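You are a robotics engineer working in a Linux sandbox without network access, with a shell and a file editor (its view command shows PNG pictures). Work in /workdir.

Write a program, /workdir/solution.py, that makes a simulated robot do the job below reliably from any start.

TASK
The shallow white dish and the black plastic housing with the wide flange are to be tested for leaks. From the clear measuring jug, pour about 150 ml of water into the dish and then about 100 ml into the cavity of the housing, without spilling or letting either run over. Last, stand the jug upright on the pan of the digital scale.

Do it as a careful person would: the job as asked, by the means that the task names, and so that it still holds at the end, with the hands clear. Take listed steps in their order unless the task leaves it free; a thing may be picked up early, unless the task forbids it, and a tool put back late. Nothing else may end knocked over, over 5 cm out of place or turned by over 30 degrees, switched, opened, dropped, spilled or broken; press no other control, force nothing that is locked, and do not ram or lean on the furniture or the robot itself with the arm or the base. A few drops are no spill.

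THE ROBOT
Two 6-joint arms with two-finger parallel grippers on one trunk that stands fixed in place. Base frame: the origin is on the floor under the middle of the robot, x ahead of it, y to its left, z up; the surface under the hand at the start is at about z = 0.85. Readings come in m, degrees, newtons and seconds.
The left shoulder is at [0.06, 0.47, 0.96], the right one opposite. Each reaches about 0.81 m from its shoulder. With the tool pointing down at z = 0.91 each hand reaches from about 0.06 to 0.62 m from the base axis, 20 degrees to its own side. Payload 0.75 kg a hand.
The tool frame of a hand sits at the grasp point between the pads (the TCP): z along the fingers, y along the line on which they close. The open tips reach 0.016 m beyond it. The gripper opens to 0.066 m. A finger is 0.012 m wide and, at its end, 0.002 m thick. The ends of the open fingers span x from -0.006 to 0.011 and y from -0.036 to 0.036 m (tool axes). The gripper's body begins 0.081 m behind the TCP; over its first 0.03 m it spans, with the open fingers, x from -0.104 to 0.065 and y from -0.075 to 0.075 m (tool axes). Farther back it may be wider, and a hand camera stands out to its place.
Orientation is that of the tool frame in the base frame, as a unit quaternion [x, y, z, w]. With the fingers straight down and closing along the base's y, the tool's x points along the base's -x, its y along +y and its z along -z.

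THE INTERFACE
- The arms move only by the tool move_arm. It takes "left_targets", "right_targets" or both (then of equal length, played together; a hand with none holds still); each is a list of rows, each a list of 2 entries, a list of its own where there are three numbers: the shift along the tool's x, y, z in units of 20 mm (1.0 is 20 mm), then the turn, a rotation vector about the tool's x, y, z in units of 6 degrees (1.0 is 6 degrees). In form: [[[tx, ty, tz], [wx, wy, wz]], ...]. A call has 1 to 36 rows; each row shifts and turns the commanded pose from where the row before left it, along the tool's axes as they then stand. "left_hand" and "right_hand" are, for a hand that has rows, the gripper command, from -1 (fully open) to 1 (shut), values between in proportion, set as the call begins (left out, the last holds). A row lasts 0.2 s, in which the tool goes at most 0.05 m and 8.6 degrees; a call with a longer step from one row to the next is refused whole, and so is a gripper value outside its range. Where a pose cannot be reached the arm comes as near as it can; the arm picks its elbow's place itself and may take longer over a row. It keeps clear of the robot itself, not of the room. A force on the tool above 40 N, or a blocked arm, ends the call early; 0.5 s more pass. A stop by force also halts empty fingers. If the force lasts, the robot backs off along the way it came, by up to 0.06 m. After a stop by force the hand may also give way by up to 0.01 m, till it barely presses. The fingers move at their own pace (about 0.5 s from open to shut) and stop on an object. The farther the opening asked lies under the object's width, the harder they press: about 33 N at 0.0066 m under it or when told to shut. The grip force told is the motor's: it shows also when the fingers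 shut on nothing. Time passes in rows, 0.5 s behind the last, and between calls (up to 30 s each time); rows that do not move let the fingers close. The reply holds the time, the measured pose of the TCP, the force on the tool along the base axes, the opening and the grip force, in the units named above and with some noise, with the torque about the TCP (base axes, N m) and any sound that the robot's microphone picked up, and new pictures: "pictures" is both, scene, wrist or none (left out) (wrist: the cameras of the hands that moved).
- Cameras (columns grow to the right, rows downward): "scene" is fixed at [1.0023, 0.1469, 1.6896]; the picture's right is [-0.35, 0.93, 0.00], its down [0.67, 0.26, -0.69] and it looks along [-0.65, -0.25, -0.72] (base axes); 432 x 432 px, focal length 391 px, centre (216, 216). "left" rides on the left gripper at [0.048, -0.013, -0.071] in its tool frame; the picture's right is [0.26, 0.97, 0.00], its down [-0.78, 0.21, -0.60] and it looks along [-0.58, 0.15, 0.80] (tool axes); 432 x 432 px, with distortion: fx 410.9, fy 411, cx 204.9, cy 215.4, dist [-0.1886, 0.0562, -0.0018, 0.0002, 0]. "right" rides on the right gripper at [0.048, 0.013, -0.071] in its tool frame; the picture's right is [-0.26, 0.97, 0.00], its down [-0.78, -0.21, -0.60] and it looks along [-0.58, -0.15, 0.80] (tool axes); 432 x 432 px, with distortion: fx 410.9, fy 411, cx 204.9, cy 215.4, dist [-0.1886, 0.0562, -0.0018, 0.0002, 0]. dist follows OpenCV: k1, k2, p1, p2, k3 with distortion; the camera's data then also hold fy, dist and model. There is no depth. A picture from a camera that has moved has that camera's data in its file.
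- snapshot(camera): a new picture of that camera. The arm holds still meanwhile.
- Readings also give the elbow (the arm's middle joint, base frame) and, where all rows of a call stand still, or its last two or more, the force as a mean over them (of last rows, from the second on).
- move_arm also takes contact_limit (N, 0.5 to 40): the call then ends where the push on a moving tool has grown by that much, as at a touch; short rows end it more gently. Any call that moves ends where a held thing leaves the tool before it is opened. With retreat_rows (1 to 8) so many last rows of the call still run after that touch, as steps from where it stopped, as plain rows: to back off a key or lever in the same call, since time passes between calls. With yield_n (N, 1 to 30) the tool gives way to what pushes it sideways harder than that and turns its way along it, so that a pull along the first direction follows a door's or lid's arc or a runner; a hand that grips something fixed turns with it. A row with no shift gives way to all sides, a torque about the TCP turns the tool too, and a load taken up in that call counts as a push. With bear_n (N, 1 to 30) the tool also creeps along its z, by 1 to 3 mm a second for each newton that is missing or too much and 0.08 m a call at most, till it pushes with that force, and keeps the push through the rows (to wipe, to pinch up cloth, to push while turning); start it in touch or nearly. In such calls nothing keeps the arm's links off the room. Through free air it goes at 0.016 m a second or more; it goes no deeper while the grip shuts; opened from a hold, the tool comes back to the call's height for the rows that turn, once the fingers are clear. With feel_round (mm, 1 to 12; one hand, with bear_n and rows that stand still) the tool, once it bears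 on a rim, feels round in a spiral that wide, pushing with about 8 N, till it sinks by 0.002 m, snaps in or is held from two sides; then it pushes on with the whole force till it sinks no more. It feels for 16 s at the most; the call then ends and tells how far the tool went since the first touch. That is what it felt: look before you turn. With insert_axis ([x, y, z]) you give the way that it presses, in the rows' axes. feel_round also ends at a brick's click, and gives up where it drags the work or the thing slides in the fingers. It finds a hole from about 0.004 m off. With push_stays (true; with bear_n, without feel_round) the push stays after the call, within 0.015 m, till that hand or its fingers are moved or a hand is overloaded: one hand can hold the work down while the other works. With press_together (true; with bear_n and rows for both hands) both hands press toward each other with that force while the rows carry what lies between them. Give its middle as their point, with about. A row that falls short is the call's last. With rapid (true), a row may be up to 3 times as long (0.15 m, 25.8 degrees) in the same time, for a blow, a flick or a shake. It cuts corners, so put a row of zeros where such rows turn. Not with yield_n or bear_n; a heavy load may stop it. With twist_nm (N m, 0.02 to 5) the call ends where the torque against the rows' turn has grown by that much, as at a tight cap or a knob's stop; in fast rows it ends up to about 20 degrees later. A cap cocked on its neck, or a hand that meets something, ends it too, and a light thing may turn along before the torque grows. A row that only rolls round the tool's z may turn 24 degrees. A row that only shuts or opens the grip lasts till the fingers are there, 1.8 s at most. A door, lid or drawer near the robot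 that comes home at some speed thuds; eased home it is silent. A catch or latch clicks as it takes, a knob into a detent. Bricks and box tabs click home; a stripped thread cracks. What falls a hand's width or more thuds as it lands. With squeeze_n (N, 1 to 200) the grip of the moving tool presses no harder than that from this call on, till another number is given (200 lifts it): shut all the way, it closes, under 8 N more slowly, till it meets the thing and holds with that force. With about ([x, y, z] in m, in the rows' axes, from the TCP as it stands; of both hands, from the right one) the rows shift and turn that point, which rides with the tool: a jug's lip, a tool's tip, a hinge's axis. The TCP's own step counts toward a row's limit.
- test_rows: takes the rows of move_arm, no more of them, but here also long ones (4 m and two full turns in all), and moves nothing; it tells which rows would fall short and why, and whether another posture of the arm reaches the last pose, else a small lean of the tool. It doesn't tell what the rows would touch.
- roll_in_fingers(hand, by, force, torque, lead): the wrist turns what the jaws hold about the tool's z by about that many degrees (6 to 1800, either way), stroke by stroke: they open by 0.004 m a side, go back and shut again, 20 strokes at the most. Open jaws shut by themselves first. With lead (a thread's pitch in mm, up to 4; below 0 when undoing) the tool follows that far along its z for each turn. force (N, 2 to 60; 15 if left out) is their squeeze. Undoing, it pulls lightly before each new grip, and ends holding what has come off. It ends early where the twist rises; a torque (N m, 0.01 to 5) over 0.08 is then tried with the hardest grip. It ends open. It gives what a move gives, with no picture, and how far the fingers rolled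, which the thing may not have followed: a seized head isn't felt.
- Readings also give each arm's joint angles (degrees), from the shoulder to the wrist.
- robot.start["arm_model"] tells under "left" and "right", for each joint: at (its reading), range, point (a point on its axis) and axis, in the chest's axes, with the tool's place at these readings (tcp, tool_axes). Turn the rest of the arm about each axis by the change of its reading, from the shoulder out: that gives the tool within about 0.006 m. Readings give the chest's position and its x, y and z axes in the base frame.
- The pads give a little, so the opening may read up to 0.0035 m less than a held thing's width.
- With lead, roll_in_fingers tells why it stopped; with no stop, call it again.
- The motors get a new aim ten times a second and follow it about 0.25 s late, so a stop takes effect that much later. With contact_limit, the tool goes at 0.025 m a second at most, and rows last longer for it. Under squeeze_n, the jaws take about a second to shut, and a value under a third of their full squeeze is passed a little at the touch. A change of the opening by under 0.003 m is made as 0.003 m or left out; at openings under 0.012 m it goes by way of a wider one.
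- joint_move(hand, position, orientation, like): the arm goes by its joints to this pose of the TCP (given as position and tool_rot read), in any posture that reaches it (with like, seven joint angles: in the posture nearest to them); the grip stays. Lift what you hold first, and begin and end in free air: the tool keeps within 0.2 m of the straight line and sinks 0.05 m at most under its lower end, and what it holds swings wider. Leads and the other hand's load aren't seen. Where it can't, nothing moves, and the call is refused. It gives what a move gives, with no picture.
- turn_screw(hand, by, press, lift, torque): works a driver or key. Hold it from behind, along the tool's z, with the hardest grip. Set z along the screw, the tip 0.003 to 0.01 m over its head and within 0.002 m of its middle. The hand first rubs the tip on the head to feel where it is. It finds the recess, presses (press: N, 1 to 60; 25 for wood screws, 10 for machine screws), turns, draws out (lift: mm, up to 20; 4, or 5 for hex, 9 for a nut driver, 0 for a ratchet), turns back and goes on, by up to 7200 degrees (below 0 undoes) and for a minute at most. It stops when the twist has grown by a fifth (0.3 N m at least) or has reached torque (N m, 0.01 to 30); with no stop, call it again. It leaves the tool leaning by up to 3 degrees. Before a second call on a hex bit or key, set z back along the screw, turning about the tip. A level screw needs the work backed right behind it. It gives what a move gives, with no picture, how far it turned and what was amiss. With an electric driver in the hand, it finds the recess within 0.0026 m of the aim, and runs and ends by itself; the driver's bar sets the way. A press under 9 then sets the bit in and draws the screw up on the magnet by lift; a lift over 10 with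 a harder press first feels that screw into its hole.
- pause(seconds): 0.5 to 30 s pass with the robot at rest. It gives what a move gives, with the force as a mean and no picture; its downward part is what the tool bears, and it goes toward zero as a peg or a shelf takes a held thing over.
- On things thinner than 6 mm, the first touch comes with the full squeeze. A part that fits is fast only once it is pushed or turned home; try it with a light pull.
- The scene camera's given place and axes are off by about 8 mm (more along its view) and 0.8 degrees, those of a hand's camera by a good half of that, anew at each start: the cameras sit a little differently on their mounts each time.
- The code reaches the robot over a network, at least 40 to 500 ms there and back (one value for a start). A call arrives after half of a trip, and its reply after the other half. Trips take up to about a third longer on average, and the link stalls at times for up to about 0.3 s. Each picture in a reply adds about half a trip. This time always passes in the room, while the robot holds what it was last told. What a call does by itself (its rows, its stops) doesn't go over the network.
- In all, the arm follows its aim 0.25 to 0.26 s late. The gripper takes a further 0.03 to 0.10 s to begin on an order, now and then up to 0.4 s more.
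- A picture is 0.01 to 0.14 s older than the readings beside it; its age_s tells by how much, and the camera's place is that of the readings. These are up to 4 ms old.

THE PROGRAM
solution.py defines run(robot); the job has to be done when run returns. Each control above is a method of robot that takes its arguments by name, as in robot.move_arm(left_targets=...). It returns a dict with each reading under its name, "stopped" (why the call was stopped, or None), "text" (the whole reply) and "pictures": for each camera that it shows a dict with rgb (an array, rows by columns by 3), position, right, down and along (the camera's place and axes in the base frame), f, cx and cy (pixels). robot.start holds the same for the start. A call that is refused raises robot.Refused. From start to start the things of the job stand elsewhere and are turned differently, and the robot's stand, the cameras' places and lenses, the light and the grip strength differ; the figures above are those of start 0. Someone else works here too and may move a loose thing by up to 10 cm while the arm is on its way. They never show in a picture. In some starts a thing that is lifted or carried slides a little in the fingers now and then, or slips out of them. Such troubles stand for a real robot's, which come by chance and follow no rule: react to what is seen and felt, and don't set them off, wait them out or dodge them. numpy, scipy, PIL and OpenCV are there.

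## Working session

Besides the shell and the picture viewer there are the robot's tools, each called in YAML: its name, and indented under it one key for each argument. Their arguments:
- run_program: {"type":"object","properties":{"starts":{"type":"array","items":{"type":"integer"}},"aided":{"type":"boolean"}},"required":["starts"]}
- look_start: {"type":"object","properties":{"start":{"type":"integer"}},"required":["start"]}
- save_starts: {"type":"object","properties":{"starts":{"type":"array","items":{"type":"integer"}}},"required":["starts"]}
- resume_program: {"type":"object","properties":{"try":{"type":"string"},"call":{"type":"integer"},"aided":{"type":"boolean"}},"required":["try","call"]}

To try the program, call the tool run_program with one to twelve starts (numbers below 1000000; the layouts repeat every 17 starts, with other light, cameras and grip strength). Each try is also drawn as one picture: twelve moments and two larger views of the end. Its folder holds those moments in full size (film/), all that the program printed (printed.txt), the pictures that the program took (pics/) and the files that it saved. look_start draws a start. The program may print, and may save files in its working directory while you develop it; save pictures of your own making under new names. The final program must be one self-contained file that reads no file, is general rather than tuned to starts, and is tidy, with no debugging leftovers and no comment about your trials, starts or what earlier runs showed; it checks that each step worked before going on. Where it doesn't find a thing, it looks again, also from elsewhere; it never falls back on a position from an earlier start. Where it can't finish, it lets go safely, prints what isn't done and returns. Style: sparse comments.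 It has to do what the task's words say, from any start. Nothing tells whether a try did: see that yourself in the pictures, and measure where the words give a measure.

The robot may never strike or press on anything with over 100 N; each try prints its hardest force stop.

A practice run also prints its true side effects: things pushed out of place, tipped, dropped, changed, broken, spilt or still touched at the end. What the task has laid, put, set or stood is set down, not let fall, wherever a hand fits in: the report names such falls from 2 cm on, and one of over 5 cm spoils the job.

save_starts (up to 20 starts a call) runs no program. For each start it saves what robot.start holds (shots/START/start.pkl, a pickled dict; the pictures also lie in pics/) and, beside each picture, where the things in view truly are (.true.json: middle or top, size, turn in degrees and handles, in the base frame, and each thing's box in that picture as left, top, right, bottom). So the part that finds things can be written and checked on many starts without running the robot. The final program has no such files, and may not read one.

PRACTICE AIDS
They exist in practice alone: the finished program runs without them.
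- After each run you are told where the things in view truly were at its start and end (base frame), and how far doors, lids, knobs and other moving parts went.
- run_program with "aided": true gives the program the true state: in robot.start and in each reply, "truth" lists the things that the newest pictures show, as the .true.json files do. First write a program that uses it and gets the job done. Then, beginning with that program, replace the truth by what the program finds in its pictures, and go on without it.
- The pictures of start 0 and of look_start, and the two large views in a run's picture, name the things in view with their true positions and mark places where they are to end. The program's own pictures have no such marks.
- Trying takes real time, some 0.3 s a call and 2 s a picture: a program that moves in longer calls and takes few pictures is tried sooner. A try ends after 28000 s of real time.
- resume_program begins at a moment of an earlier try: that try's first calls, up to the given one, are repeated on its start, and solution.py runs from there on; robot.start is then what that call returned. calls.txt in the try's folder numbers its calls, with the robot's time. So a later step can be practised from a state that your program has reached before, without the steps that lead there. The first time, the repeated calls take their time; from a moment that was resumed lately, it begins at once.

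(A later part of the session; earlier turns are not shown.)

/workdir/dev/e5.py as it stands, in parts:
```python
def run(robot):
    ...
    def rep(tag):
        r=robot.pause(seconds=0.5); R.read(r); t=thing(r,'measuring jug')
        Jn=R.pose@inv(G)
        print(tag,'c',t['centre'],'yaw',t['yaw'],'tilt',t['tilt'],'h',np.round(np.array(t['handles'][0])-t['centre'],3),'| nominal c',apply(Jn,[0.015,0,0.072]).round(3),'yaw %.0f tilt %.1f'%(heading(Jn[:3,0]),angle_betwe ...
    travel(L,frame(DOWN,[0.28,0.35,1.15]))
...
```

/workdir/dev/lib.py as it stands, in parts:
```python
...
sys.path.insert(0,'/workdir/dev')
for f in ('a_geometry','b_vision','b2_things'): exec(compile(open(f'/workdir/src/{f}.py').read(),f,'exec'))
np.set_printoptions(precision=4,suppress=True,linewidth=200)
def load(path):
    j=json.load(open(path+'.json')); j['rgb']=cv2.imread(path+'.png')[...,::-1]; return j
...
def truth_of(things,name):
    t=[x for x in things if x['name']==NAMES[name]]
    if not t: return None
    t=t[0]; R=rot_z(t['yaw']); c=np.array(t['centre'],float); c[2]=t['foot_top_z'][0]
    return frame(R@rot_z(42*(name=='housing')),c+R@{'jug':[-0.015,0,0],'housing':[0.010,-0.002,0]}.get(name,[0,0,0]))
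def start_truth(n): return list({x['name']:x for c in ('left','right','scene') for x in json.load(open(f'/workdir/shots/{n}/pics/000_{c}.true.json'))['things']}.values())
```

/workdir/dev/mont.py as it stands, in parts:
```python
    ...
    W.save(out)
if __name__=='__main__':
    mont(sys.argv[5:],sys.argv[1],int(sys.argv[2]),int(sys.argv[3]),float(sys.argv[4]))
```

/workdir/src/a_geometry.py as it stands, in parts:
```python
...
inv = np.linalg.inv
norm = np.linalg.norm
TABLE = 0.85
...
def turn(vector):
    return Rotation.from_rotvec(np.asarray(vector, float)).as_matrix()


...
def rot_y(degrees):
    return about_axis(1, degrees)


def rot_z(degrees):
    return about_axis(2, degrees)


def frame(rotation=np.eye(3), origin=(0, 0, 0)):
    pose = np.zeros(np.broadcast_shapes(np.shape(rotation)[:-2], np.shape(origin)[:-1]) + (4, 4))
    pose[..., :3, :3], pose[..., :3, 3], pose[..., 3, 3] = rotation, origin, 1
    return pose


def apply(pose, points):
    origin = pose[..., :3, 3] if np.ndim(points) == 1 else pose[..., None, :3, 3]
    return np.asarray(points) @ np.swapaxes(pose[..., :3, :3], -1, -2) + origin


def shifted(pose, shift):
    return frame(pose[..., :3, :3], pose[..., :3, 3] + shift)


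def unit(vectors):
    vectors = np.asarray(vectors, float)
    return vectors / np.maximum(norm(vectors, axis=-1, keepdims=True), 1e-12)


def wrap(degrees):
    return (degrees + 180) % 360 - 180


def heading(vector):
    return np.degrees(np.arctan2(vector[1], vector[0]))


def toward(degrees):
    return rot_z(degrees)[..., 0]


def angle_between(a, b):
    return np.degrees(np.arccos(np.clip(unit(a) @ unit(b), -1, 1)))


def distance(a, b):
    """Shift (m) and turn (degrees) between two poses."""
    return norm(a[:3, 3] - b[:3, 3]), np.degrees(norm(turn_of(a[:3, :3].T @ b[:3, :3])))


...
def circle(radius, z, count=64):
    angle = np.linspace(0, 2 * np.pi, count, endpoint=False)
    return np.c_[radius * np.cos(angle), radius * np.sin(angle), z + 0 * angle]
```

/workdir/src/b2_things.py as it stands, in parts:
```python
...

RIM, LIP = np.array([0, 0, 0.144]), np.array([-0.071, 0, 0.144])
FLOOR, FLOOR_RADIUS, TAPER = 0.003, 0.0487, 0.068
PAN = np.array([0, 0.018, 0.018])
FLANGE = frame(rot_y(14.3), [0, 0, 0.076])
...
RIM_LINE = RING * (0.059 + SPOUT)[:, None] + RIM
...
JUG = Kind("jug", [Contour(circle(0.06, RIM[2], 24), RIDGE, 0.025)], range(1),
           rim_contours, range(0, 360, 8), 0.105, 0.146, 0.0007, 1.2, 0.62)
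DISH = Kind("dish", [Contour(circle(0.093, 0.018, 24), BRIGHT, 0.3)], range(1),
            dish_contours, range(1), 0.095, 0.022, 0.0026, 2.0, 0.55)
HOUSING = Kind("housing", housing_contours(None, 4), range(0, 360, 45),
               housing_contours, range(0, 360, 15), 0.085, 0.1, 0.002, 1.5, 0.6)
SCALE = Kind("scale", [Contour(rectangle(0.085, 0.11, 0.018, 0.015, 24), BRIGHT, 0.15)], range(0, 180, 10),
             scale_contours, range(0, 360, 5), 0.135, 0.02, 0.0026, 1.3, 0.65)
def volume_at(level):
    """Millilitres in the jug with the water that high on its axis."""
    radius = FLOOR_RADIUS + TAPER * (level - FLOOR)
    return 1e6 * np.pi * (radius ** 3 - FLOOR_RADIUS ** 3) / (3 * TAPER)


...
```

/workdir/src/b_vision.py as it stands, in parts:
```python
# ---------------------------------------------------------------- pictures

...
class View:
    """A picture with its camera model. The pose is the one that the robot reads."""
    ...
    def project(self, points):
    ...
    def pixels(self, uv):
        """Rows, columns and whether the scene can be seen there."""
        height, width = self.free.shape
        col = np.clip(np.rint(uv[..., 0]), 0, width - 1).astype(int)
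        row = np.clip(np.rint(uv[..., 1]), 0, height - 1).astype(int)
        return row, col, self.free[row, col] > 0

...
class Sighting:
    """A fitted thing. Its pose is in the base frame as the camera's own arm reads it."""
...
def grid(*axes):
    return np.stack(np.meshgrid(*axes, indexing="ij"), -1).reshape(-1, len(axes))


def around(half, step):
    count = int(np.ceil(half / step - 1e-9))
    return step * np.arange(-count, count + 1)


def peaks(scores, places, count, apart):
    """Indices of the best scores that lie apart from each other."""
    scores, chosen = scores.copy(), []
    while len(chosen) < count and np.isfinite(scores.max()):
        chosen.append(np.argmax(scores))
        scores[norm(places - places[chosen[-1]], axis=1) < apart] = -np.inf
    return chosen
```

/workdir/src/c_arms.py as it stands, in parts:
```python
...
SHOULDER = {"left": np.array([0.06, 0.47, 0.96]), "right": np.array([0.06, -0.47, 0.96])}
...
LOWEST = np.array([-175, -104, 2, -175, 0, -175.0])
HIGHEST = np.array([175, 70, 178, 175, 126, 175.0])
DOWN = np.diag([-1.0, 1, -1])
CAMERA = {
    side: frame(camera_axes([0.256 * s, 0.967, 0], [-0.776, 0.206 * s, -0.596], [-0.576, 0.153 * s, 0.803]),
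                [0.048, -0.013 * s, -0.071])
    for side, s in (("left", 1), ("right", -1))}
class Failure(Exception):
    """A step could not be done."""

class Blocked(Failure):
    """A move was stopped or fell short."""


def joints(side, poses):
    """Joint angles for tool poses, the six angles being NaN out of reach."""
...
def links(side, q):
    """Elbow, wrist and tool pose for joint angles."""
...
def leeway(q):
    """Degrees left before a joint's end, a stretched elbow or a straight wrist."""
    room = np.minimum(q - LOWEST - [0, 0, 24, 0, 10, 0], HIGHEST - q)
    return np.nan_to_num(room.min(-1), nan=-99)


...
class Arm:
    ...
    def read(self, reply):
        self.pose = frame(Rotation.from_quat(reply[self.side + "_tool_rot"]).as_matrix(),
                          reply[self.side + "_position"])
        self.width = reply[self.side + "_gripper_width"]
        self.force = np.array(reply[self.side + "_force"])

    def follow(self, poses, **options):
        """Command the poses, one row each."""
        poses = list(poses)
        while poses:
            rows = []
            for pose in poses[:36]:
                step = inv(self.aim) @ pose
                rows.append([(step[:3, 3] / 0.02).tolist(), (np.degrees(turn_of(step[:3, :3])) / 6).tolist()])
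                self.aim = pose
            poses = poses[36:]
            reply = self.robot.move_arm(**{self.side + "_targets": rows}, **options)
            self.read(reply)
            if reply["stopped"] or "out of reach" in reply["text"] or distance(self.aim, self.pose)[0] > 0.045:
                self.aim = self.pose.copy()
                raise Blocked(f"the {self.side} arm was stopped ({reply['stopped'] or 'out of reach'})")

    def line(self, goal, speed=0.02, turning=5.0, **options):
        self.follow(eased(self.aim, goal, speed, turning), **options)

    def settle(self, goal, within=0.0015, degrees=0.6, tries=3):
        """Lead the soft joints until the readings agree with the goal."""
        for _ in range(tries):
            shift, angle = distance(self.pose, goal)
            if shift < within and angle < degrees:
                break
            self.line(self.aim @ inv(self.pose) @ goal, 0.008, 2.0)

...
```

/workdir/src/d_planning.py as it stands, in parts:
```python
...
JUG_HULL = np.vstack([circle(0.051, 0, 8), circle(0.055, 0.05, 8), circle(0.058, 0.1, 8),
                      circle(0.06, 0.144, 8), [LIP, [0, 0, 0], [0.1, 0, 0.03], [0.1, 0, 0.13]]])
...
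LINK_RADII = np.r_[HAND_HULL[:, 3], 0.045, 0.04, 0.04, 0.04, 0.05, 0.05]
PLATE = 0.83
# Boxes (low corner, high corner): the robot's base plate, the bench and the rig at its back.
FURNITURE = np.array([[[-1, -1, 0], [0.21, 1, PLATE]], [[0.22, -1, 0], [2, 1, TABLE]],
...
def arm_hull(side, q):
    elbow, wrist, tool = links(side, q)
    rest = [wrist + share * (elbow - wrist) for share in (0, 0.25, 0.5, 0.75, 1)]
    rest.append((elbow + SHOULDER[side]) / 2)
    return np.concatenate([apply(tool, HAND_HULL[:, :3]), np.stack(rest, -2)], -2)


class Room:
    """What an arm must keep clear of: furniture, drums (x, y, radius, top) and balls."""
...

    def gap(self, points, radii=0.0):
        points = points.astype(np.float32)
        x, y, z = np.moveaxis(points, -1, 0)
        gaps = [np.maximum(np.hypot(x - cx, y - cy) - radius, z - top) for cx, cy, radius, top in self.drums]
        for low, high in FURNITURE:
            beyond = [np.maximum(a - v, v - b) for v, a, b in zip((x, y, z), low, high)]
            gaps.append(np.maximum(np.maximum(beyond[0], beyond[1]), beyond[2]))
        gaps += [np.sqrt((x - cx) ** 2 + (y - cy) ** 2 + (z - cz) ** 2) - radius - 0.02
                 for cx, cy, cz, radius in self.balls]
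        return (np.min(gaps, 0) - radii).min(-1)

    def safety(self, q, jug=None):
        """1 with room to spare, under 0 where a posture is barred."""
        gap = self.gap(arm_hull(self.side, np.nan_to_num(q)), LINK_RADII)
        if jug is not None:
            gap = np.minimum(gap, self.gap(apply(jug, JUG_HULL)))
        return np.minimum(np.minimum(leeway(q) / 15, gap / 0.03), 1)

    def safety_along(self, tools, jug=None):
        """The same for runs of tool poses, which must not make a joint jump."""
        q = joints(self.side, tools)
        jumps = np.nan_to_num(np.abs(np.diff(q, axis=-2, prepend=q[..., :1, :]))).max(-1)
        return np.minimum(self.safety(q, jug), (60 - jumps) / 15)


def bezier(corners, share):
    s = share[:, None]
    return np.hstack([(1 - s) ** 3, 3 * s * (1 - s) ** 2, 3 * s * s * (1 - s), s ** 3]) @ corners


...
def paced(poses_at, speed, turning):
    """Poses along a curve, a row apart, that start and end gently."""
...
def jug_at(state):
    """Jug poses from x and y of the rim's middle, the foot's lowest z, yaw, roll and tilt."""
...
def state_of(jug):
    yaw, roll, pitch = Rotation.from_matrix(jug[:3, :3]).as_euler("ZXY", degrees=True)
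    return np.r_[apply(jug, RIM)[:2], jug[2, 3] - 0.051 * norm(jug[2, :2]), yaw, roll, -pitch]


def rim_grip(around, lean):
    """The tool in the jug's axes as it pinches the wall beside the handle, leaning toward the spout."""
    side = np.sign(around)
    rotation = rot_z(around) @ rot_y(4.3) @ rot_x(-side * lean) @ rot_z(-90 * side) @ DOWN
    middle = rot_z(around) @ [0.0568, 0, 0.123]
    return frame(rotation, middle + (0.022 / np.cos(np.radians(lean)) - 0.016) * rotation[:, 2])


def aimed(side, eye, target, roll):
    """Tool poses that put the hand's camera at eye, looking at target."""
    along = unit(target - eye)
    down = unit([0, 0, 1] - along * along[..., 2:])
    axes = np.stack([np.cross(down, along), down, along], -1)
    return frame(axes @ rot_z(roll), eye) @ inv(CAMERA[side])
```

```bash
cd /workdir && python - <<'EOF'
p='/workdir/src/c_arms.py'; s=open(p).read()
s='\n\n'+s
s=s.replace("[0, 0, 24, 0, 10, 0]","[0, 0, 33, 0, 10, 0]")
s=s.replace('''class Blocked(Failure):
    """A move was stopped or fell short."""
''','''class Setback(Failure):
    """A step went wrong in a way that a fresh attempt may mend."""
''').replace("raise Blocked(","raise Setback(")
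s=s.replace('''        self.force = np.array(reply[self.side + "_force"])
''','')
open(p,'w').write(s)
p='/workdir/src/d_planning.py'; s=open(p).read()
s='\n\n'+s.replace("RIM, LIP = np.array([0, 0, 0.144]), np.array([-0.071, 0, 0.144])\n","")
s=s.replace("PLATE = 0.83\n","PLATE = 0.833\nDISPLACED = 0.1\n")
s=s.replace('''    def gap(self, points, radii=0.0):
        points = points.astype(np.float32)
        x, y, z = np.moveaxis(points, -1, 0)
        gaps = [np.maximum(np.hypot(x - cx, y - cy) - radius, z - top) for cx, cy, radius, top in self.drums]
''','''    def gap(self, points, radii, wider):
        x, y, z = np.moveaxis(points.astype(np.float32), -1, 0)
        gaps = []
        for cx, cy, radius, top in self.drums:
            aside = np.hypot(x - cx, y - cy) - radius
            gaps.append(np.maximum(np.minimum(aside, np.maximum(aside - wider, radii + 0.015)), z - top))
''')
s=s.replace('''    def safety(self, q, jug=None):
        """1 with room to spare, under 0 where a posture is barred."""
        gap = self.gap(arm_hull(self.side, np.nan_to_num(q)), LINK_RADII)
        if jug is not None:
            gap = np.minimum(gap, self.gap(apply(jug, JUG_HULL)))
''','''    def safety(self, q, jug=None, wider=0.0):
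        """1 with room to spare, under 0 where a posture is barred. Drums may have moved by wider."""
        gap = self.gap(arm_hull(self.side, np.nan_to_num(q)), LINK_RADII, wider)
        if jug is not None:
            gap = np.minimum(gap, self.gap(apply(jug, JUG_HULL), 0.0, wider))
''')
s=s.replace("def safety_along(self, tools, jug=None):","def safety_along(self, tools, jug=None, wider=0.0):").replace("self.safety(q, jug), (60","self.safety(q, jug, wider), (60")
s+='''

def in_sight(lens, tools, points, balls):
    """For each tool pose, the share of the points that its camera sees past the fingers and the balls."""
    cameras = tools @ CAMERA[lens.camera]
    row, col, _ = lens.pixels(lens.project(apply(inv(cameras), points)))
    shown = np.clip(cv2.distanceTransform(lens.free, cv2.DIST_L2, 3)[row, col] / 35, 0, 1)
    eyes = cameras[:, None, :3, 3]
    rays = points - eyes
    for *centre, radius in balls:
        share = np.clip(np.sum((centre - eyes) * rays, -1) / np.sum(rays ** 2, -1), 0, 1)
        shown *= norm(eyes + share[..., None] * rays - centre, axis=-1) > radius
    return shown.mean(1)


def levelled(fit):
    """The fitted pose, turned about the hand till the thing stands upright."""
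    if fit.view.camera == "scene":
        eye, middle = fit.view.pose[:3, 3], fit.pose[:3, 3]
        return frame(rot_z(heading(fit.pose[:3, 0])), eye + (middle - eye) * (eye[2] - TABLE) / (eye - middle)[2])
    hand = (fit.view.pose @ inv(CAMERA[fit.view.camera]))[:3, 3]
    return frame(turn(np.cross(fit.pose[:3, 2], [0, 0, 1])), hand) @ shifted(fit.pose, -hand)


# ---------------------------------------------------------------- pouring

# Millilitres that stay in the jug at a tilt, in degrees.
TILTS = np.array([45, 50, 55.5, 58.5, 61.5, 64.5, 67.5, 70.5, 73.5, 76.5, 79.5, 82.5])
KEPT = np.array([665, 550, 418, 347, 281, 219, 164, 116, 74, 40, 15, 2])


def tilt_for(volume):
    return np.interp(-volume, -KEPT, TILTS)


@dataclass
class Vessel:
    """A thing to pour into: the lip stays lead short of its mouth, the jug's wall clear above its top."""
    kind: Kind
    amount: float
    lead: float
    overhang: float
    clear: float
    leeway: float

    def poses(self, place, course, tilts, toward_arm=np.zeros(3)):
        tilts = np.asarray(tilts, float)
        sin, cos = np.sin(np.radians(tilts)), np.cos(np.radians(tilts))
        dip = np.maximum(LIP[2] * cos - 0.02 * sin, 0.01) * np.minimum(self.overhang / (LIP[2] * sin), 1)
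        lip = (place[:3, 3] - self.lead * toward(course) + self.leeway * toward_arm
               + np.multiply.outer(self.kind.top + self.clear + dip, [0, 0, 1]))
        rotation = rot_z(course + 180) @ rot_y(-tilts)
        return frame(rotation, lip - rotation @ LIP)


VESSELS = (Vessel(DISH, 150, 0.025, 0.2, 0.028, 0.015), Vessel(HOUSING, 100, 0.02, 0.075, 0.012, 0.0))
'''
open(p,'w').write(s)
EOF
cat > src/e_job.py <<'EOF'


# ---------------------------------------------------------------- the job

BENCH = frame(origin=[0.485, -0.06, TABLE])
STAND = np.array([0.115, 0, PLATE])
UP = np.array([0, 0, 1.0])
OTHER = {"left": "right", "right": "left"}
HOLDS = list(itertools.product(OTHER, (-42, 42), (0, 15, 25, 35)))
COMFORTABLE = 0.45
CLOSE_ENOUGH = 9


def rest_pose(side):
    return frame(DOWN, [0.27, 0.9 * SHOULDER[side][1], 1.15])


def grip_of(hold):
    return rim_grip(*hold[1:])


class Job:
    def __init__(self, robot):
        self.robot = robot
        self.arms = {side: Arm(robot, side) for side in OTHER}
        self.lenses = {side: View(robot.start["pictures"][side], side) for side in OTHER}
        self.places = {}
        self.drift = np.zeros(3)
        self.hold = self.grip = self.volume = self.first_show = None
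        self.posts = {}

    @property
    def holder(self):
        return self.arms[self.hold[0]]

    @property
    def observer(self):
        return self.arms[OTHER[self.hold[0]]]

    # ------------------------------------------------------------ moving

    def balls(self, side):
        arm = self.arms[side]
        return list(np.c_[arm_hull(side, np.nan_to_num(joints(side, arm.aim))), LINK_RADII])

    def room(self, side, bare=False):
        """What that arm must avoid; bare leaves out the jug and the other arm."""
        drums = [(*pose[:2, 3], kind.radius, pose[2, 3] + kind.top)
                 for kind, pose in self.places.items() if not (bare and kind is JUG)]
        if len(self.places) + bool(self.hold) < 4:
            drums.append((*BENCH[:2, 3], 0.65, TABLE + JUG.top))
        balls = [] if bare else self.balls(OTHER[side])
        if self.hold and self.hold[0] != side and not bare:
            balls += [(*apply(self.holder.aim @ inv(self.grip), z * UP), 0.075) for z in (0.04, 0.11)]
        return Room(side, drums, balls)

    def travel(self, arm, goal):
        if np.all(np.less(distance(arm.aim, goal), (0.001, 0.3))):
            return
        room, start = self.room(arm.side), joints(arm.side, arm.aim)
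        corners = route(start, [joints(arm.side, goal)], np.array([15, 20, 20, 20, 20, 20.0]),
                        lambda q: room.safety(q, wider=DISPLACED))
        if corners is None:
            raise Setback(f"no free way for the {arm.side} arm")
        arm.follow(paced(lambda share: links(arm.side, bezier(corners, share))[2], 0.045, 8),
                   **{arm.side + "_hand": -1})

    def rest(self, arm):
        self.travel(arm, rest_pose(arm.side))

    def carry(self, goal):
        arm, grip = self.holder, self.grip
        start, end = state_of(arm.aim @ inv(grip)), state_of(goal)
        end[3] = start[3] + wrap(end[3] - start[3])
        other_way = end - [0, 0, 0, 360 * np.sign(end[3] - start[3]), 0, 0]
        steepest = max(start[5], end[5], 25)

        def safety(states):
            jugs = jug_at(states)
            return np.minimum(room.safety_along(jugs @ grip, jugs, DISPLACED),
                              (steepest + 2 - np.abs(states[..., 5])) / 2)

        for make_way in (False, True):
            if make_way:
                self.rest(self.observer)
            room = self.room(arm.side)
            corners = route(start, [end, other_way], np.array([0.08, 0.08, 0.05, 30, 1e-3, 10]), safety)
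            if corners is not None and (make_way or safety(bezier(corners, np.linspace(0, 1, 25))).min() > 0.1):
                break
        if corners is None:
            raise Setback("no free way for the jug")
        arm.follow(paced(lambda share: jug_at(bezier(corners, share)) @ grip, 0.028, 7))
        self.check_grip()

    def check_grip(self):
        if not 0.0012 < self.holder.width < 0.009:
            raise Setback("the jug is not between the fingers")

    # ------------------------------------------------------------ looking

    def view(self, camera):
        return View(self.robot.snapshot(camera=camera)["pictures"][camera], camera)

    def vantages(self, side, points, elevations, aways, wish=None):
        """Tool poses, best first and unlike each other, from which that hand's camera sees the points."""
        middle = (points.min(0) + points.max(0)) / 2
        cells = grid(range(0, 360, 15), elevations, aways, range(0, 360, 20))
        ways = (rot_z(cells[:, 0]) @ rot_y(-cells[:, 1]))[..., 0]
        tools = aimed(side, middle + cells[:, 2:3] * ways, middle, cells[:, 3])
        q = joints(side, tools)
        safety = self.room(side).safety(q)
        if not np.any(safety > 0.3):
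            return []
        cells, ways, tools, q, safety = (a[safety > 0.3] for a in (cells, ways, tools, q, safety))
        scores = (4 * in_sight(self.lenses[side], tools, points, self.balls(OTHER[side])) + 0.5 * safety
                  - np.abs(cells[:, 1] - elevations[0]) / 60 - 3 * np.abs(cells[:, 2] - aways[0])
                  - np.abs(q - joints(side, self.arms[side].aim)).max(1) / 500)
        if wish:
            scores += wish(ways)
        return list(tools[peaks(scores, ways, 3, 0.3)])

    def look(self, side, tool):
        self.travel(self.arms[side], tool)
        return self.view(side)

    def seen_from_above(self, kind, guess, half):
        """Fits of a thing in the scene picture that are worth a closer look, as poses with their quality."""
        fits = search(self.view("scene"), kind, shifted(guess, self.drift), (*half, 0))
        return [(shifted(levelled(fit), -self.drift), fit.quality) for fit in fits if fit.quality > 0.6 * kind.sure]

    def seen_by_hand(self, kind, spot, sides):
        """A thing near a spot as a free hand's camera sees it, or None."""
        guess = frame(origin=spot)
        for side in sides:
            points = spot + np.vstack([circle(0.06, 0, 8), circle(kind.radius, kind.top, 12)])
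            for tool in self.vantages(side, points, (60, 50, 70), (0.35, 0.41))[:2]:
                fit = search(self.look(side, tool), kind, guess, (0.15, 0.15, 0.03))[0]
                if fit.quality > kind.sure:
                    place = levelled(fit)
                    place[2, 3] = spot[2]
                    return place
        return None

    def find(self, kind):
        """Look where the thing was, then where the scene picture hints, then all over the bench."""
        free = [side for side in OTHER if not self.hold or side != self.hold[0]]
        last = [self.places[kind][:3, 3]] if kind in self.places else []

        def spots():
            yield from last
            yield from (pose[:3, 3] for pose, _ in self.seen_from_above(kind, BENCH, (0.215, 0.56)))
            yield from (np.array([x, y, TABLE]) for x in (0.38, 0.56) for y in (-0.42, -0.21, 0, 0.21, 0.4))

        if kind is not JUG:
            for pose, quality in self.seen_from_above(kind, BENCH, (0.215, 0.56))[:1]:
                if quality > kind.sure:
                    self.places[kind] = pose
                    return
        for spot in spots():
            side = min(free, key=lambda side: norm(spot - SHOULDER[side]))
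            if not self.hold:
                self.make_way(OTHER[side], spot)
            place = self.seen_by_hand(kind, spot, [side])
            if place is not None:
                self.places[kind] = place
                return
        raise Failure(f"the {kind.name} was not found")

    def make_way(self, side, spot):
        if min(norm(ball[:2] - spot[:2]) for ball in self.balls(side)) < 0.35:
            self.rest(self.arms[side])

    # ------------------------------------------------------------ taking and leaving the jug

    def ease_standing(self, hold, jugs):
        """How well that hold takes or leaves a jug that stands at these poses."""
        room, grip = self.room(hold[0], bare=True), grip_of(hold)
        return np.minimum(room.safety(joints(hold[0], jugs @ grip)),
                          room.safety(joints(hold[0], shifted(jugs, 0.065 * UP) @ grip), shifted(jugs, 0.065 * UP)))

    def best_standing(self, spot, holds):
        """The turn of the jug on a spot that suits all these holds, and how well it does."""
        jugs = frame(rot_z(np.arange(0, 360, 10.0)), spot)
        ease = np.min([self.ease_standing(hold, jugs) for hold in holds], 0)
        turning = 0 if not self.hold else np.abs(wrap(np.arange(0, 360, 10) - state_of(self.jug())[3]))
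        index = np.argmax(ease - turning / 1000)
        return ease[index], jugs[index]

    def jug(self):
        return self.holder.pose @ inv(self.grip)

    def take_up(self, merit):
        """Get the jug into the hand and grip that suit best what comes next."""
        if self.hold and merit(self.hold) > COMFORTABLE:
            return
        worth = {hold: merit(hold) - 0.008 * hold[2] for hold in HOLDS}
        best = max(worth, key=worth.get)
        if merit(best) < 0:
            raise Failure("the place is out of reach")
        for _ in range(4):
            if self.hold:
                if merit(self.hold) > COMFORTABLE or worth[self.hold] > worth[best] - 0.15:
                    return
                self.set_down(self.best_standing(STAND, [self.hold, best])[1])
            self.find(JUG)
            ease = {hold: self.ease_standing(hold, self.places[JUG]) for hold in HOLDS}
            usable = [hold for hold in HOLDS if ease[hold] > 0.25]
            if not usable:
                raise Failure("the jug is out of reach")
            self.pick(max(usable, key=lambda hold: max(worth[hold], -0.3) + 0.3 * ease[hold] - 0.002 * hold[2]))
        raise Setback("no suitable grip on the jug")

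    def pick(self, hold):
        arm, grip = self.arms[hold[0]], grip_of(hold)
        self.make_way(OTHER[arm.side], self.places[JUG][:3, 3])
        for _ in range(4):
            above = shifted(self.places[JUG] @ grip, 0.06 * UP)
            self.travel(arm, above)
            arm.settle(above, 0.004, 2.0, 1)
            fit = search(self.view(arm.side), JUG, self.places[JUG], (0.03, 0.03, 0.02), 2, range(-24, 25, 8))[0]
            if fit.support[0] < 0.6 or fit.seen[0] < 0.3:
                raise Setback("the jug is no longer under the hand")
            self.places[JUG], before = levelled(fit), self.places[JUG]
            if distance(self.places[JUG] @ grip, before @ grip)[0] < 0.02:
                break
        standing = self.places[JUG]
        self.align_scene(standing)
        lead = arm.aim @ inv(arm.pose)
        arm.line(lead @ shifted(standing @ grip, 0.035 * UP), 0.015)
        arm.line(lead @ standing @ grip, 0.012)
        arm.settle(standing @ grip, 0.004, 2.0, 1)
        arm.grip(0.0)
        self.hold, self.grip, self.first_show = hold, grip, None
        del self.places[JUG]
        self.check_grip()
        arm.line(shifted(arm.aim, 0.065 * UP), 0.012)
        self.check_grip()

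    def align_scene(self, standing):
        """Learn from the standing jug how far the scene camera's places lie off the arm's."""
        surface = PLATE if standing[0, 3] < 0.21 else TABLE
        guess = shifted(standing, (surface - standing[2, 3]) * UP)
        fit = search(self.view("scene"), JUG, guess, (0.04, 0.04, 0), 1, range(-16, 17, 8))[0]
        if fit.quality > 0.55:
            eye, rim = fit.view.pose[:3, 3], apply(fit.pose, RIM)
            drift = eye + (rim - eye) * (eye[2] - surface - RIM[2]) / (eye - rim)[2] - apply(guess, RIM)
            for kind in (DISH, HOUSING, SCALE):
                self.places[kind] = shifted(self.places[kind], self.drift - drift)
            self.drift = drift

    def lower(self, standing):
        """Let the held jug down till the surface bears it."""
        arm = self.holder
        arm.settle(shifted(standing, 0.028 * UP) @ self.grip, 0.004, 1.5, 1)
        arm.line(shifted(arm.aim, -0.01 * UP), 0.006)
        for _ in range(7):
            before = arm.pose[2, 3]
            arm.line(shifted(arm.aim, -0.007 * UP), 0.004)
            if before - arm.pose[2, 3] < 0.003 and self.jug()[2, 3] < standing[2, 3] + 0.022:
                return
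        raise Setback("the jug did not come to rest")

    def release(self, height):
        arm, left = self.holder, self.jug()
        arm.grip(0.066)
        self.hold = None
        self.places[JUG] = frame(rot_z(heading(left[:3, 0])), [*left[:2, 3], height])
        arm.line(shifted(arm.pose, 0.08 * UP))

    def set_down(self, standing):
        self.make_way(self.observer.side, standing[:3, 3])
        self.carry(shifted(standing, 0.045 * UP))
        self.lower(standing)
        self.release(standing[2, 3])

    # ------------------------------------------------------------ measuring and pouring

    def measure(self):
        """Hold the jug upright before the other hand's camera and read the water level."""
        arm, side = self.holder, self.observer.side
        inward = heading(STAND - SHOULDER[arm.side])
        shown = frame(rot_z(inward + 180 - self.hold[1]), STAND + 0.045 * UP)
        self.carry(shown)
        arm.settle(shown @ self.grip, 0.004, 1.5, 1)
        if self.hold not in self.posts:
            points = apply(shown, np.vstack([circle(0.05, 0, 8), circle(0.07, RIM[2], 12)]))
            self.posts[self.hold] = self.vantages(side, points, (50, 57), (0.32, 0.36),
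                                                  lambda ways: 3 * ways @ toward(inward))
        for tool in self.posts[self.hold]:
            rim = search(self.look(side, tool), JUG, self.jug(), (0.045, 0.045, 0.03), 2, range(-24, 25, 8))[0]
            fit = fit_water(rim, 0.08)
            if fit.support[0] > 0.55 and fit.support[2] > 0.5:
                self.volume = volume_at(fit.shape[0])
                return self.volume
        raise Setback("the water level could not be read")

    def pour_plan(self, vessel, hold):
        """The best course (the way that the spout points) for that hold, and its merit."""
        side, grip, place = hold[0], grip_of(hold), self.places[vessel.kind]
        volume = self.volume or 350
        tilts = np.linspace(tilt_for(volume) - 10, tilt_for(volume - vessel.amount) + 5, 7)
        courses = np.arange(0, 360, 10.0)
        jugs = np.array([self.pour_poses(vessel, side, course, tilts) for course in courses])
        safety = self.room(side, bare=True).safety_along(jugs @ grip, shifted(jugs, 0.02 * UP))
        swing = np.nan_to_num(np.ptp(joints(side, jugs @ grip), axis=1).max(1))
        merit = safety.min(1) - np.maximum(swing - 40, 0) / 200
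        if vessel.kind is HOUSING:
            watched_from = heading(SHOULDER[OTHER[side]] - place[:3, 3])
            merit -= np.maximum(np.abs(wrap(courses + 65 * np.sign(hold[1]) - watched_from)) - 15, 0) / 120
        index = np.argmax(merit + 0.3 * safety.mean(1))
        return merit[index], courses[index]

    def pour_poses(self, vessel, side, course, tilts):
        place = self.places[vessel.kind]
        return vessel.poses(place, course, tilts, unit((SHOULDER[side] - place[:3, 3]) * [1, 1, 0]))

    def sight_dish(self):
        """Where the dish stands now."""
        known = self.places[DISH]
        for pose, quality in self.seen_from_above(DISH, known, (0.13, 0.13))[:1]:
            if quality > 0.45 and distance(pose, known)[0] < 0.012:
                return known
            if quality > DISH.sure:
                return pose
        place = self.seen_by_hand(DISH, known[:3, 3], [self.observer.side])
        if place is None:
            raise Setback("the dish was lost from sight")
        return known if distance(place, known)[0] < 0.035 else place

    def sight_housing(self):
        """Where the housing stands as seen from the held jug's lip."""
        known, jug, side = self.places[HOUSING], self.jug(), self.observer.side
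        points = np.vstack([apply(jug, RIM_LINE[::4]), apply(known, circle(0.066, 0.076, 12))])
        tools = self.vantages(side, points, (50, 42, 58), (0.34, 0.4, 0.46),
                              lambda ways: 3 * np.minimum(ways @ jug[:3, 2], 0.6))
        for tool in tools:
            view = self.look(side, tool)
            housing = search(view, HOUSING, known, (0.14, 0.14, 0.03))[0]
            rim = search(view, JUG, jug, (0.055, 0.055, 0.04), 3, range(-16, 17, 8))[0]
            if housing.quality > HOUSING.sure and rim.quality > 0.5:
                eye, seen, felt = view.pose[:3, 3], apply(rim.pose, LIP), apply(jug, LIP)
                straighten = turn(np.cross(unit(seen - eye), unit(felt - eye)))
                mouth = felt + straighten @ (apply(housing.pose, FLANGE[:3, 3]) - seen)
                return frame(known[:3, :3], mouth - FLANGE[:3, 3])
        raise Setback("the jug's lip and the housing were not seen together")

    def pour(self, vessel, course, tilt):
        """Bring the lip over the vessel, tip the jug to that tilt, let it run out and tip it back."""
        arm, kind = self.holder, vessel.kind
        hover = tilt_for(self.volume) - 8

        def jugs(tilts):
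            return self.pour_poses(vessel, arm.side, course, tilts)

        planned = self.places[kind]
        waiting = shifted(jugs(hover), 0.03 * (kind is HOUSING) * UP)
        self.carry(waiting)
        arm.settle(waiting @ self.grip, 0.004, 1.5, 1)
        for _ in range(3):
            before = self.places[kind]
            self.places[kind] = self.sight_dish() if kind is DISH else self.sight_housing()
            if distance(self.places[kind], planned)[0] > 0.05:
                raise Setback(f"the {kind.name} has been moved")
            arm.line(arm.aim @ inv(arm.pose) @ jugs(hover) @ self.grip, 0.01, 3.0)
            if distance(self.places[kind], before)[0] < 0.02:
                break
        arm.settle(jugs(hover) @ self.grip, 0.002, 1.0, 2)
        self.check_grip()
        lead = arm.aim @ inv(arm.pose)
        try:
            arm.follow(lead @ jugs(np.r_[np.arange(hover, tilt, 0.45), [tilt] * 15]) @ self.grip)
        finally:
            back = state_of(arm.aim @ inv(self.grip))[5]
            arm.follow(lead @ jugs(np.r_[np.arange(min(back, tilt), hover, -2.0), [hover] * 2]) @ self.grip)

    def fill(self, vessel):
        """Pour in steps that stop short of the amount, reading the level after each."""
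        left = None
        tilt = course = taken = None
        for _ in range(12):
            try:
                if tilt is None:
                    self.take_up(lambda hold: self.pour_plan(vessel, hold)[0])
                volume = self.measure()
                left = volume - vessel.amount if left is None else left
                if volume < left + CLOSE_ENOUGH:
                    print(f"{vessel.kind.name}: {left + vessel.amount - volume:.0f} ml")
                    return
                missing = tilt_for(left) - tilt_for(volume)
                if tilt is None:
                    course = self.pour_plan(vessel, self.hold)[1]
                    tilt = tilt_for(left) - 1.5
                else:
                    tilt += (0.95 if volume < taken - 8 else 0.8) * missing
                taken = volume
                self.pour(vessel, course, tilt)
            except Setback as setback:
                print(f"again: {setback}")
                tilt = None
                self.recover()
                self.find(vessel.kind)
        raise Failure("too many attempts")

    def recover(self):
        """Bring the jug back upright over the stand, or the empty hands up."""
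        if self.hold and not 0.0012 < self.holder.width < 0.009:
            left = self.jug()
            self.release(PLATE if left[0, 3] < 0.21 else TABLE)
        if self.hold:
            self.holder.line(shifted(self.holder.aim, 0.02 * UP), 0.01)
            self.make_way(self.observer.side, STAND)
            self.carry(shifted(self.best_standing(STAND, [self.hold])[1], 0.045 * UP))

    def stand_on_scale(self):
        for _ in range(5):
            try:
                pan = apply(self.places[SCALE], PAN)
                self.take_up(lambda hold: self.best_standing(pan, [hold])[0])
                pan = apply(self.places[SCALE], PAN)
                arm = self.holder
                self.set_down(self.best_standing(pan, [self.hold])[1])
                self.rest(arm)
                if self.on_pan():
                    return
                raise Setback("the jug was not seen on the pan")
            except Setback as setback:
                print(f"again: {setback}")
                self.recover()
        raise Failure("too many attempts")

    def on_pan(self):
        scale, jug, view = self.places[SCALE], self.places[JUG], self.view("scene")
        rim = search(view, JUG, shifted(jug, self.drift), (0.04, 0.04, 0), 1, range(-16, 17, 8))[0]
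        eye, top = view.pose[:3, 3], apply(rim.pose, RIM)
        top = eye + (top - eye) * (eye[2] - jug[2, 3] - RIM[2]) / (eye - top)[2] - self.drift
        return rim.quality > 0.45 and np.abs(apply(inv(scale), top) - PAN)[:2].max() < 0.035

    def give_up(self):
        for step in (self.recover, lambda: self.hold and self.set_down(self.best_standing(STAND, [self.hold])[1]),
                     lambda: self.hold or [self.rest(arm) for arm in self.arms.values()]):
            try:
                step()
            except (Failure, self.robot.Refused) as failure:
                print(f"while letting go: {failure}")


def run(robot):
    job = Job(robot)
    steps = [("finding the things", lambda: [job.find(kind) for kind in (SCALE, DISH, HOUSING)]),
             ("pouring into the dish", lambda: job.fill(VESSELS[0])),
             ("pouring into the housing", lambda: job.fill(VESSELS[1])),
             ("standing the jug on the scale", job.stand_on_scale)]
    for index, (_, step) in enumerate(steps):
        try:
            step()
        except (Failure, robot.Refused) as failure:
            job.give_up()
            print(f"Not done ({failure}): " + ", ".join(name for name, _ in steps[index:]))
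            return
    print("Done.")
EOF
cat > dev/build.sh <<'EOF'
#!/bin/bash
cd /workdir; cat src/a_geometry.py src/b_vision.py src/b2_things.py src/c_arms.py src/d_planning.py src/e_job.py "$@" > solution.py
EOF
chmod +x dev/build.sh
cat > dev/fake.py <<'EOF'
# kinematic dry run with truth-based sightings
import pickle,json,sys,time,os,builtins
exec(open('/workdir/dev/lib.py').read())
for f in ('c_arms','d_planning','e_job'): exec(compile(open(f'/workdir/src/{f}.py').read(),f,'exec'))
class Fake:
    class Refused(Exception): pass
    def __init__(s,n,seed=0,move=0):
        s.start=pickle.load(open(f'/workdir/shots/{n}/start.pkl','rb')); T=start_truth(n); s.rng=np.random.default_rng(seed)
        s.P={K:truth_of(T,K.name) for K in (JUG,DISH,HOUSING,SCALE)}; s.t=0; s.held=None; s.pics=0; s.V=330; s.got={DISH:0,HOUSING:0}; s.calls=0; s.worst=9
        s.T={h:frame(Rotation.from_quat(s.start[h+'_tool_rot']).as_matrix(),s.start[h+'_position']) for h in('left','right')}
        s.w={'left':.066,'right':.066}; s.press=0; s.err=s.rng.normal(2,1.5); s.log=[]
    def reply(s):
        r=dict(stopped=None,text='',time_s=s.t,pictures=s.start['pictures']); s.calls+=1
        for h,T in s.T.items():
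            T=shifted(T,s.press*UP) if s.held and s.held[0]==h else T
            r.update({h+'_tool_rot':Rotation.from_matrix(T[:3,:3]).as_quat(),h+'_position':T[:3,3],h+'_gripper_width':s.w[h],h+'_force':[0,0,0],h+'_grip_force':0})
        return r
    def snapshot(s,camera):
        s.t+=0.5; s.pics+=1; r=s.reply(); p=dict(s.start['pictures'][camera])
        if camera!='scene':
            C=s.T[camera]@CAMERA[camera]; p.update(position=C[:3,3],right=C[:3,0],down=C[:3,1],along=C[:3,2])
        r['pictures']={camera:p}; return r
    def pause(s,seconds): s.t+=seconds+0.4; return s.reply()
    def move_arm(s,**k):
        for h in s.T:
            if h+'_hand' in k:
                if k[h+'_hand']>0.9: s.held=(h,inv(s.T[h])@s.P[JUG]); s.w[h]=0.003
                else:
                    s.w[h]=0.033*(1-k[h+'_hand'])
                    if s.held and s.held[0]==h: s.held=None; s.press=0
            rows=k.get(h+'_targets',[]); assert len(rows)<=36
            for t,w in rows:
                assert norm(t)<=2.5 and norm(w)*6<=8.6,(t,w)
                s.T[h]=s.T[h]@frame(turn(np.radians(w)*6),np.array(t)*0.02); s.t+=0.2
                q=joints(h,s.T[h])
                if not (np.all(q>=LOWEST) and np.all(q<=HIGHEST)): print('LIMIT',h,q)
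                if s.held and s.held[0]==h:
                    J=s.T[h]@s.held[1]; x,y=J[:2,3]; floor=PLATE if x<0.21 else 0.868 if norm(J[:2,3]-s.P[SCALE][:2,3])<0.1 else TABLE
                    s.press=max(0,floor-J[2,3]); s.P[JUG]=J=shifted(J,s.press*UP)
                    keep=np.interp(angle_between(J[:3,2],UP)-s.err,TILTS,KEPT)
                    if keep<s.V:
                        K=min(s.got,key=lambda K:norm(apply(J,LIP)[:2]-s.P[K][:2,3])); s.got[K]+=s.V-keep; s.V=keep
                        if norm(apply(J,LIP)[:2]-s.P[K][:2,3])>0.045: print('SPILL')
        s.t+=0.9; return s.reply()
def search(view,kind,guess,half,count=3,yaws=None):
    P=F.P[kind]; pts=apply(inv(view.pose)@P,circle(min(kind.radius,0.09) if kind is not JUG else 0.06,kind.top if kind is not HOUSING else 0.076,24)); seen=(view.pixels(view.project(pts))[2]&(pts[:,2]>0)).mean()
    ok=np.all(np.abs(P[:2,3]-guess[:2,3])<np.array(half[:2])+0.01) and seen>0.2
    return [Sighting(view,P.copy() if ok else guess,np.zeros(0),np.array([0.9 if ok else 0.2]),np.array([seen]))]
def fit_water(rim,sd):
    lv=np.linspace(0.003,0.1,200); return Sighting(rim.view,rim.pose,np.array([np.interp(F.V,volume_at(lv),lv),0,0]),np.array([rim.support[0],1,1,1]),np.ones(4))
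def wrapm(name,fmt):
    f=getattr(Job,name)
    def g(self,*a,**k):
        r=f(self,*a,**k); F.log.append(fmt(self,a,r)); return r
    setattr(Job,name,g)
wrapm('pick',lambda j,a,r:'pick(%s%d/%d)'%(a[0][0][0],*a[0][1:]))
wrapm('pour',lambda j,a,r:'pour(c%d m%.2f)'%(a[1],j.pour_plan(a[0],j.hold)[0]) if not any(l.startswith('pour(c%d'%a[1]) for l in F.log) else 'p')
wrapm('set_down',lambda j,a,r:'down')
_route=route
def route(start,goals,spread,safety):
    c=_route(start,goals,spread,safety)
    if c is None: F.log.append('NOROUTE')
    else:
        m=safety(bezier(c,np.linspace(0,1,50))).min()
        if m<0.2: F.log.append('[%s %.2f]'%('carry' if spread[0]<1 else 'trav',m))
    return c
if __name__=='__main__':
    for n in sys.argv[1:]:
        F=Fake(n,int(n)); t=time.time(); out=[]; print=lambda *a:out.append(' '.join(map(str,a))); run(F); print=builtins.print
        print(n,' '.join(F.log),'|',' '.join(out),'| t %.0f pics %d calls %d cpu %.0f'%(F.t,F.pics,F.calls,time.time()-t),flush=True)
EOF
python dev/fake.py 0 1 2 3 2>&1 | tail -20
```

```text
0  | Not done (the place is out of reach): pouring into the dish, pouring into the housing, standing the jug on the scale | t 8 pics 3 calls 5 cpu 0
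1  | Not done (the place is out of reach): pouring into the dish, pouring into the housing, standing the jug on the scale | t 6 pics 3 calls 5 cpu 0
2  | Not done (the place is out of reach): pouring into the dish, pouring into the housing, standing the jug on the scale | t 6 pics 3 calls 5 cpu 0
3 [trav -0.01] | Not done (the place is out of reach): pouring into the dish, pouring into the housing, standing the jug on the scale | t 8 pics 3 calls 5 cpu 0
```

```bash
cd /workdir && python - <<'EOF'
p='/workdir/src/e_job.py'; s=open(p).read()
s=s.replace("if len(self.places) + bool(self.hold) < 4:","if len(self.places) + bool(self.hold) < 4 and not bare:")
s=s.replace('''        self.posts = {}
''','''        self.posts = {}
        self.first_picture = View(robot.start["pictures"]["scene"], "scene")
''')
s=s.replace('''    def find(self, kind):
''','''    def survey(self):
        for kind in (SCALE, DISH, HOUSING):
            fit = search(self.first_picture, kind, BENCH, (0.215, 0.56, 0))[0]
            if fit.quality > kind.sure:
                self.places[kind] = levelled(fit)
        for kind in (SCALE, DISH, HOUSING):
            if kind not in self.places:
                self.find(kind)

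    def find(self, kind):
''')
s=s.replace("lambda: [job.find(kind) for kind in (SCALE, DISH, HOUSING)]","job.survey")
open(p,'w').write(s)
EOF
(python dev/fake.py 0 1 2 3 4 5 6 7 8 > /tmp/o1 2>&1 & python dev/fake.py 9 10 11 12 13 14 15 16 > /tmp/o2 2>&1; wait); cat /tmp/o1 /tmp/o2
```

```text
0 pick(r42/35) pour(c320 m1.00) p down pick(l42/0) pour(c190 m1.00) p down pick(r-42/0) down | dish: 147 ml housing: 97 ml Done. | t 271 pics 21 calls 104 cpu 2
1 pick(r42/0) pour(c290 m1.00) p down pick(l42/0) pour(c230 m0.67) p down pick(r-42/0) down | dish: 146 ml housing: 97 ml Done. | t 281 pics 21 calls 104 cpu 2
2  | again: the jug is no longer under the hand again: the jug is no longer under the hand again: the jug is no longer under the hand again: the jug is no longer under the hand again: the jug is no longer under the hand again: the jug is no longer under the hand again: the jug is no longer under the hand again: the jug is no longer under the hand again: the jug is no longer under the hand again: the jug is no longer under the hand again: the jug is no longer under the hand again: the jug is no longer under the hand Not done (too many attempts): pouring into the dish, pouring into the housing, standing the jug on the scale | t 132 pics 37 calls 63 cpu 2
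3 pick(r42/0) [trav -0.01] pour(c290 m0.99) p down pick(l42/0) pour(c240 m0.59) p p down pick(r-42/0) down | dish: 144 ml housing: 99 ml Done. | t 327 pics 23 calls 114 cpu 3
4 pick(r42/35) pour(c300 m1.00) p down pick(l42/0) pour(c240 m0.60) p down pick(r-42/0) down | dish: 148 ml housing: 98 ml Done. | t 279 pics 21 calls 105 cpu 2
5  | again: the jug is no longer under the hand again: the jug is no longer under the hand again: the jug is no longer under the hand again: the jug is no longer under the hand again: the jug is no longer under the hand again: the jug is no longer under the hand again: the jug is no longer under the hand again: the jug is no longer under the hand again: the jug is no longer under the hand again: the jug is no longer under the hand again: the jug is no longer under the hand again: the jug is no longer under the hand Not done (too many attempts): pouring into the dish, pouring into the housing, standing the jug on the scale | t 94 pics 37 calls 63 cpu 2
6 pick(r42/15) pour(c310 m1.00) p down pick(l42/0) pour(c180 m1.00) p down pick(r42/0) down | dish: 145 ml housing: 96 ml Done. | t 281 pics 21 calls 105 cpu 3
7  | again: the jug is no longer under the hand again: the jug is no longer under the hand again: the jug is no longer under the hand again: the jug is no longer under the hand again: the jug is no longer under the hand again: the jug is no longer under the hand again: the jug is no longer under the hand again: the jug is no longer under the hand again: the jug is no longer under the hand again: the jug is no longer under the hand again: the jug is no longer under the hand again: the jug is no longer under the hand Not done (too many attempts): pouring into the dish, pouring into the housing, standing the jug on the scale | t 104 pics 37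 calls 63 cpu 1
8 pick(r42/0) pour(c290 m1.00) p down pick(l42/0) pour(c190 m1.00) p down pick(r-42/0) down | dish: 149 ml housing: 99 ml Done. | t 270 pics 21 calls 103 cpu 2
9  | again: the jug is no longer under the hand again: the jug is no longer under the hand again: the jug is no longer under the hand again: the jug is no longer under the hand again: the jug is no longer under the hand again: the jug is no longer under the hand again: the jug is no longer under the hand again: the jug is no longer under the hand again: the jug is no longer under the hand again: the jug is no longer under the hand again: the jug is no longer under the hand again: the jug is no longer under the hand Not done (too many attempts): pouring into the dish, pouring into the housing, standing the jug on the scale | t 127 pics 37 calls 63 cpu 1
10 pick(r42/35) [trav -0.92] pour(c320 m0.78) p down pick(l42/0) pour(c190 m1.00) p [carry -1.75] down pick(r-42/0) down | dish: 148 ml housing: 99 ml Done. | t 276 pics 21 calls 106 cpu 3
11 [trav -1.29] | again: the jug is no longer under the hand again: the jug is no longer under the hand again: the jug is no longer under the hand again: the jug is no longer under the hand again: the jug is no longer under the hand again: the jug is no longer under the hand again: the jug is no longer under the hand again: the jug is no longer under the hand again: the jug is no longer under the hand again: the jug is no longer under the hand again: the jug is no longer under the hand again: the jug is no longer under the hand Not done (too many attempts): pouring into the dish, pouring into the housing, standing the jug on the scale | t 101 pics 37 calls 63 cpu 1
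12  | again: the jug is no longer under the hand again: the jug is no longer under the hand again: the jug is no longer under the hand again: the jug is no longer under the hand again: the jug is no longer under the hand again: the jug is no longer under the hand again: the jug is no longer under the hand again: the jug is no longer under the hand again: the jug is no longer under the hand again: the jug is no longer under the hand again: the jug is no longer under the hand again: the jug is no longer under the hand Not done (too many attempts): pouring into the dish, pouring into the housing, standing the jug on the scale | t 96 pics 37 calls 63 cpu 1
13  | again: the jug is no longer under the hand again: the jug is no longer under the hand again: the jug is no longer under the hand again: the jug is no longer under the hand again: the jug is no longer under the hand again: the jug is no longer under the hand again: the jug is no longer under the hand again: the jug is no longer under the hand again: the jug is no longer under the hand again: the jug is no longer under the hand again: the jug is no longer under the hand again: the jug is no longer under the hand Not done (too many attempts): pouring into the dish, pouring into the housing, standing the jug on the scale | t 90 pics 37 calls 63 cpu 1
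14 pick(r42/25) pour(c300 m0.18) p down pick(l42/0) pour(c190 m1.00) p down pick(r-42/0) down | dish: 146 ml housing: 97 ml Done. | t 279 pics 21 calls 105 cpu 2
15 pick(r42/35) pour(c320 m0.83) p down pick(l42/0) pour(c200 m0.99) [carry -0.09] p [carry -0.18] down | dish: 149 ml housing: 99 ml Done. | t 248 pics 18 calls 86 cpu 3
16 pick(r42/0) pour(c290 m0.78) p down | dish: 148 ml again: the jug is no longer under the hand again: the jug is no longer under the hand again: the jug is no longer under the hand again: the jug is no longer under the hand again: the jug is no longer under the hand again: the jug is no longer under the hand again: the jug is no longer under the hand again: the jug is no longer under the hand again: the jug is no longer under the hand again: the jug is no longer under the hand again: the jug is no longer under the hand again: the jug is no longer under the hand Not done (too many attempts): pouring into the housing, standing the jug on the scale | t 319 pics 45 calls 123 cpu 3
```

```bash
cd /workdir && cat > /tmp/v.py <<'EOF'
__name__='x'; exec(open('/workdir/dev/fake.py').read())
F=Fake(0); j=Job(F); ims=[]
for side in ('right',):
  for a in (-42,42):
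    for lean in (0,15,25,35):
        G=rim_grip(a,lean); L=j.lenses[side]; o=[]
        for dz in (0.04,0.06,0.09,0.12):
            C=shifted(G,dz*UP)@CAMERA[side]; vis=L.pixels(L.project(apply(inv(C),RIM_LINE)))[2]; o.append('%.2f(%.1f)'%(vis.mean(),vis[30:43].mean()))
        best=[]
        for dz in (0.06,0.09,0.12):
            g=grid(around(0.12,0.01),around(0.12,0.01),[dz]); sc=in_sight(L,shifted(G,g),RIM_LINE[::3],[])-norm(g[:,:2],axis=1)*2; i=np.argmax(sc)
            best.append((g[i].round(2).tolist(),round(float(sc[i]+2*norm(g[i,:2])),2)))
        print(side,a,lean,o,best)
EOF
python /tmp/v.py; ls runs/006_start5/pics | grep png | tr '\n' ' '
```

```text
right -42 0 ['0.35(0.0)', '0.33(0.0)', '0.32(0.0)', '0.38(0.0)'] [([-0.05, -0.01, 0.06], 0.67), ([-0.12, -0.04, 0.09], 0.95), ([-0.12, -0.04, 0.12], 0.96)]
right -42 15 ['0.32(0.0)', '0.31(0.0)', '0.31(0.0)', '0.42(0.0)'] [([-0.12, -0.04, 0.06], 0.87), ([-0.07, -0.02, 0.09], 0.78), ([-0.09, -0.02, 0.12], 0.83)]
right -42 25 ['0.32(0.0)', '0.28(0.0)', '0.36(0.0)', '0.35(0.0)'] [([-0.12, -0.05, 0.06], 0.8), ([-0.08, -0.03, 0.09], 0.79), ([-0.11, -0.03, 0.12], 0.92)]
right -42 35 ['0.31(0.0)', '0.29(0.0)', '0.33(0.0)', '0.17(0.0)'] [([-0.07, -0.03, 0.06], 0.66), ([-0.1, -0.04, 0.09], 0.84), ([-0.12, -0.05, 0.12], 0.95)]
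right 42 0 ['0.42(0.0)', '0.39(0.0)', '0.39(0.0)', '0.44(0.0)'] [([-0.09, 0.04, 0.06], 0.8), ([-0.11, 0.06, 0.09], 0.99), ([-0.11, 0.07, 0.12], 0.99)]
right 42 15 ['0.39(0.0)', '0.35(0.0)', '0.38(0.0)', '0.42(0.0)'] [([-0.12, 0.07, 0.06], 0.98), ([-0.12, 0.08, 0.09], 0.97), ([-0.07, 0.03, 0.12], 0.88)]
right 42 25 ['0.38(0.0)', '0.32(0.0)', '0.38(0.0)', '0.35(0.0)'] [([-0.12, 0.07, 0.06], 0.94), ([-0.12, 0.08, 0.09], 0.92), ([-0.08, 0.04, 0.12], 0.92)]
right 42 35 ['0.38(0.0)', '0.33(0.0)', '0.32(0.0)', '0.26(0.0)'] [([-0.12, 0.08, 0.06], 0.86), ([-0.08, 0.04, 0.09], 0.83), ([-0.1, 0.06, 0.12], 0.99)]
000_left.png 000_right.png 000_scene.png 007_right.png 017_right.png 024_scene.png 069_right.png 081_right.png 088_scene.png 130_right.png 139_right.png 145_scene.png 
```

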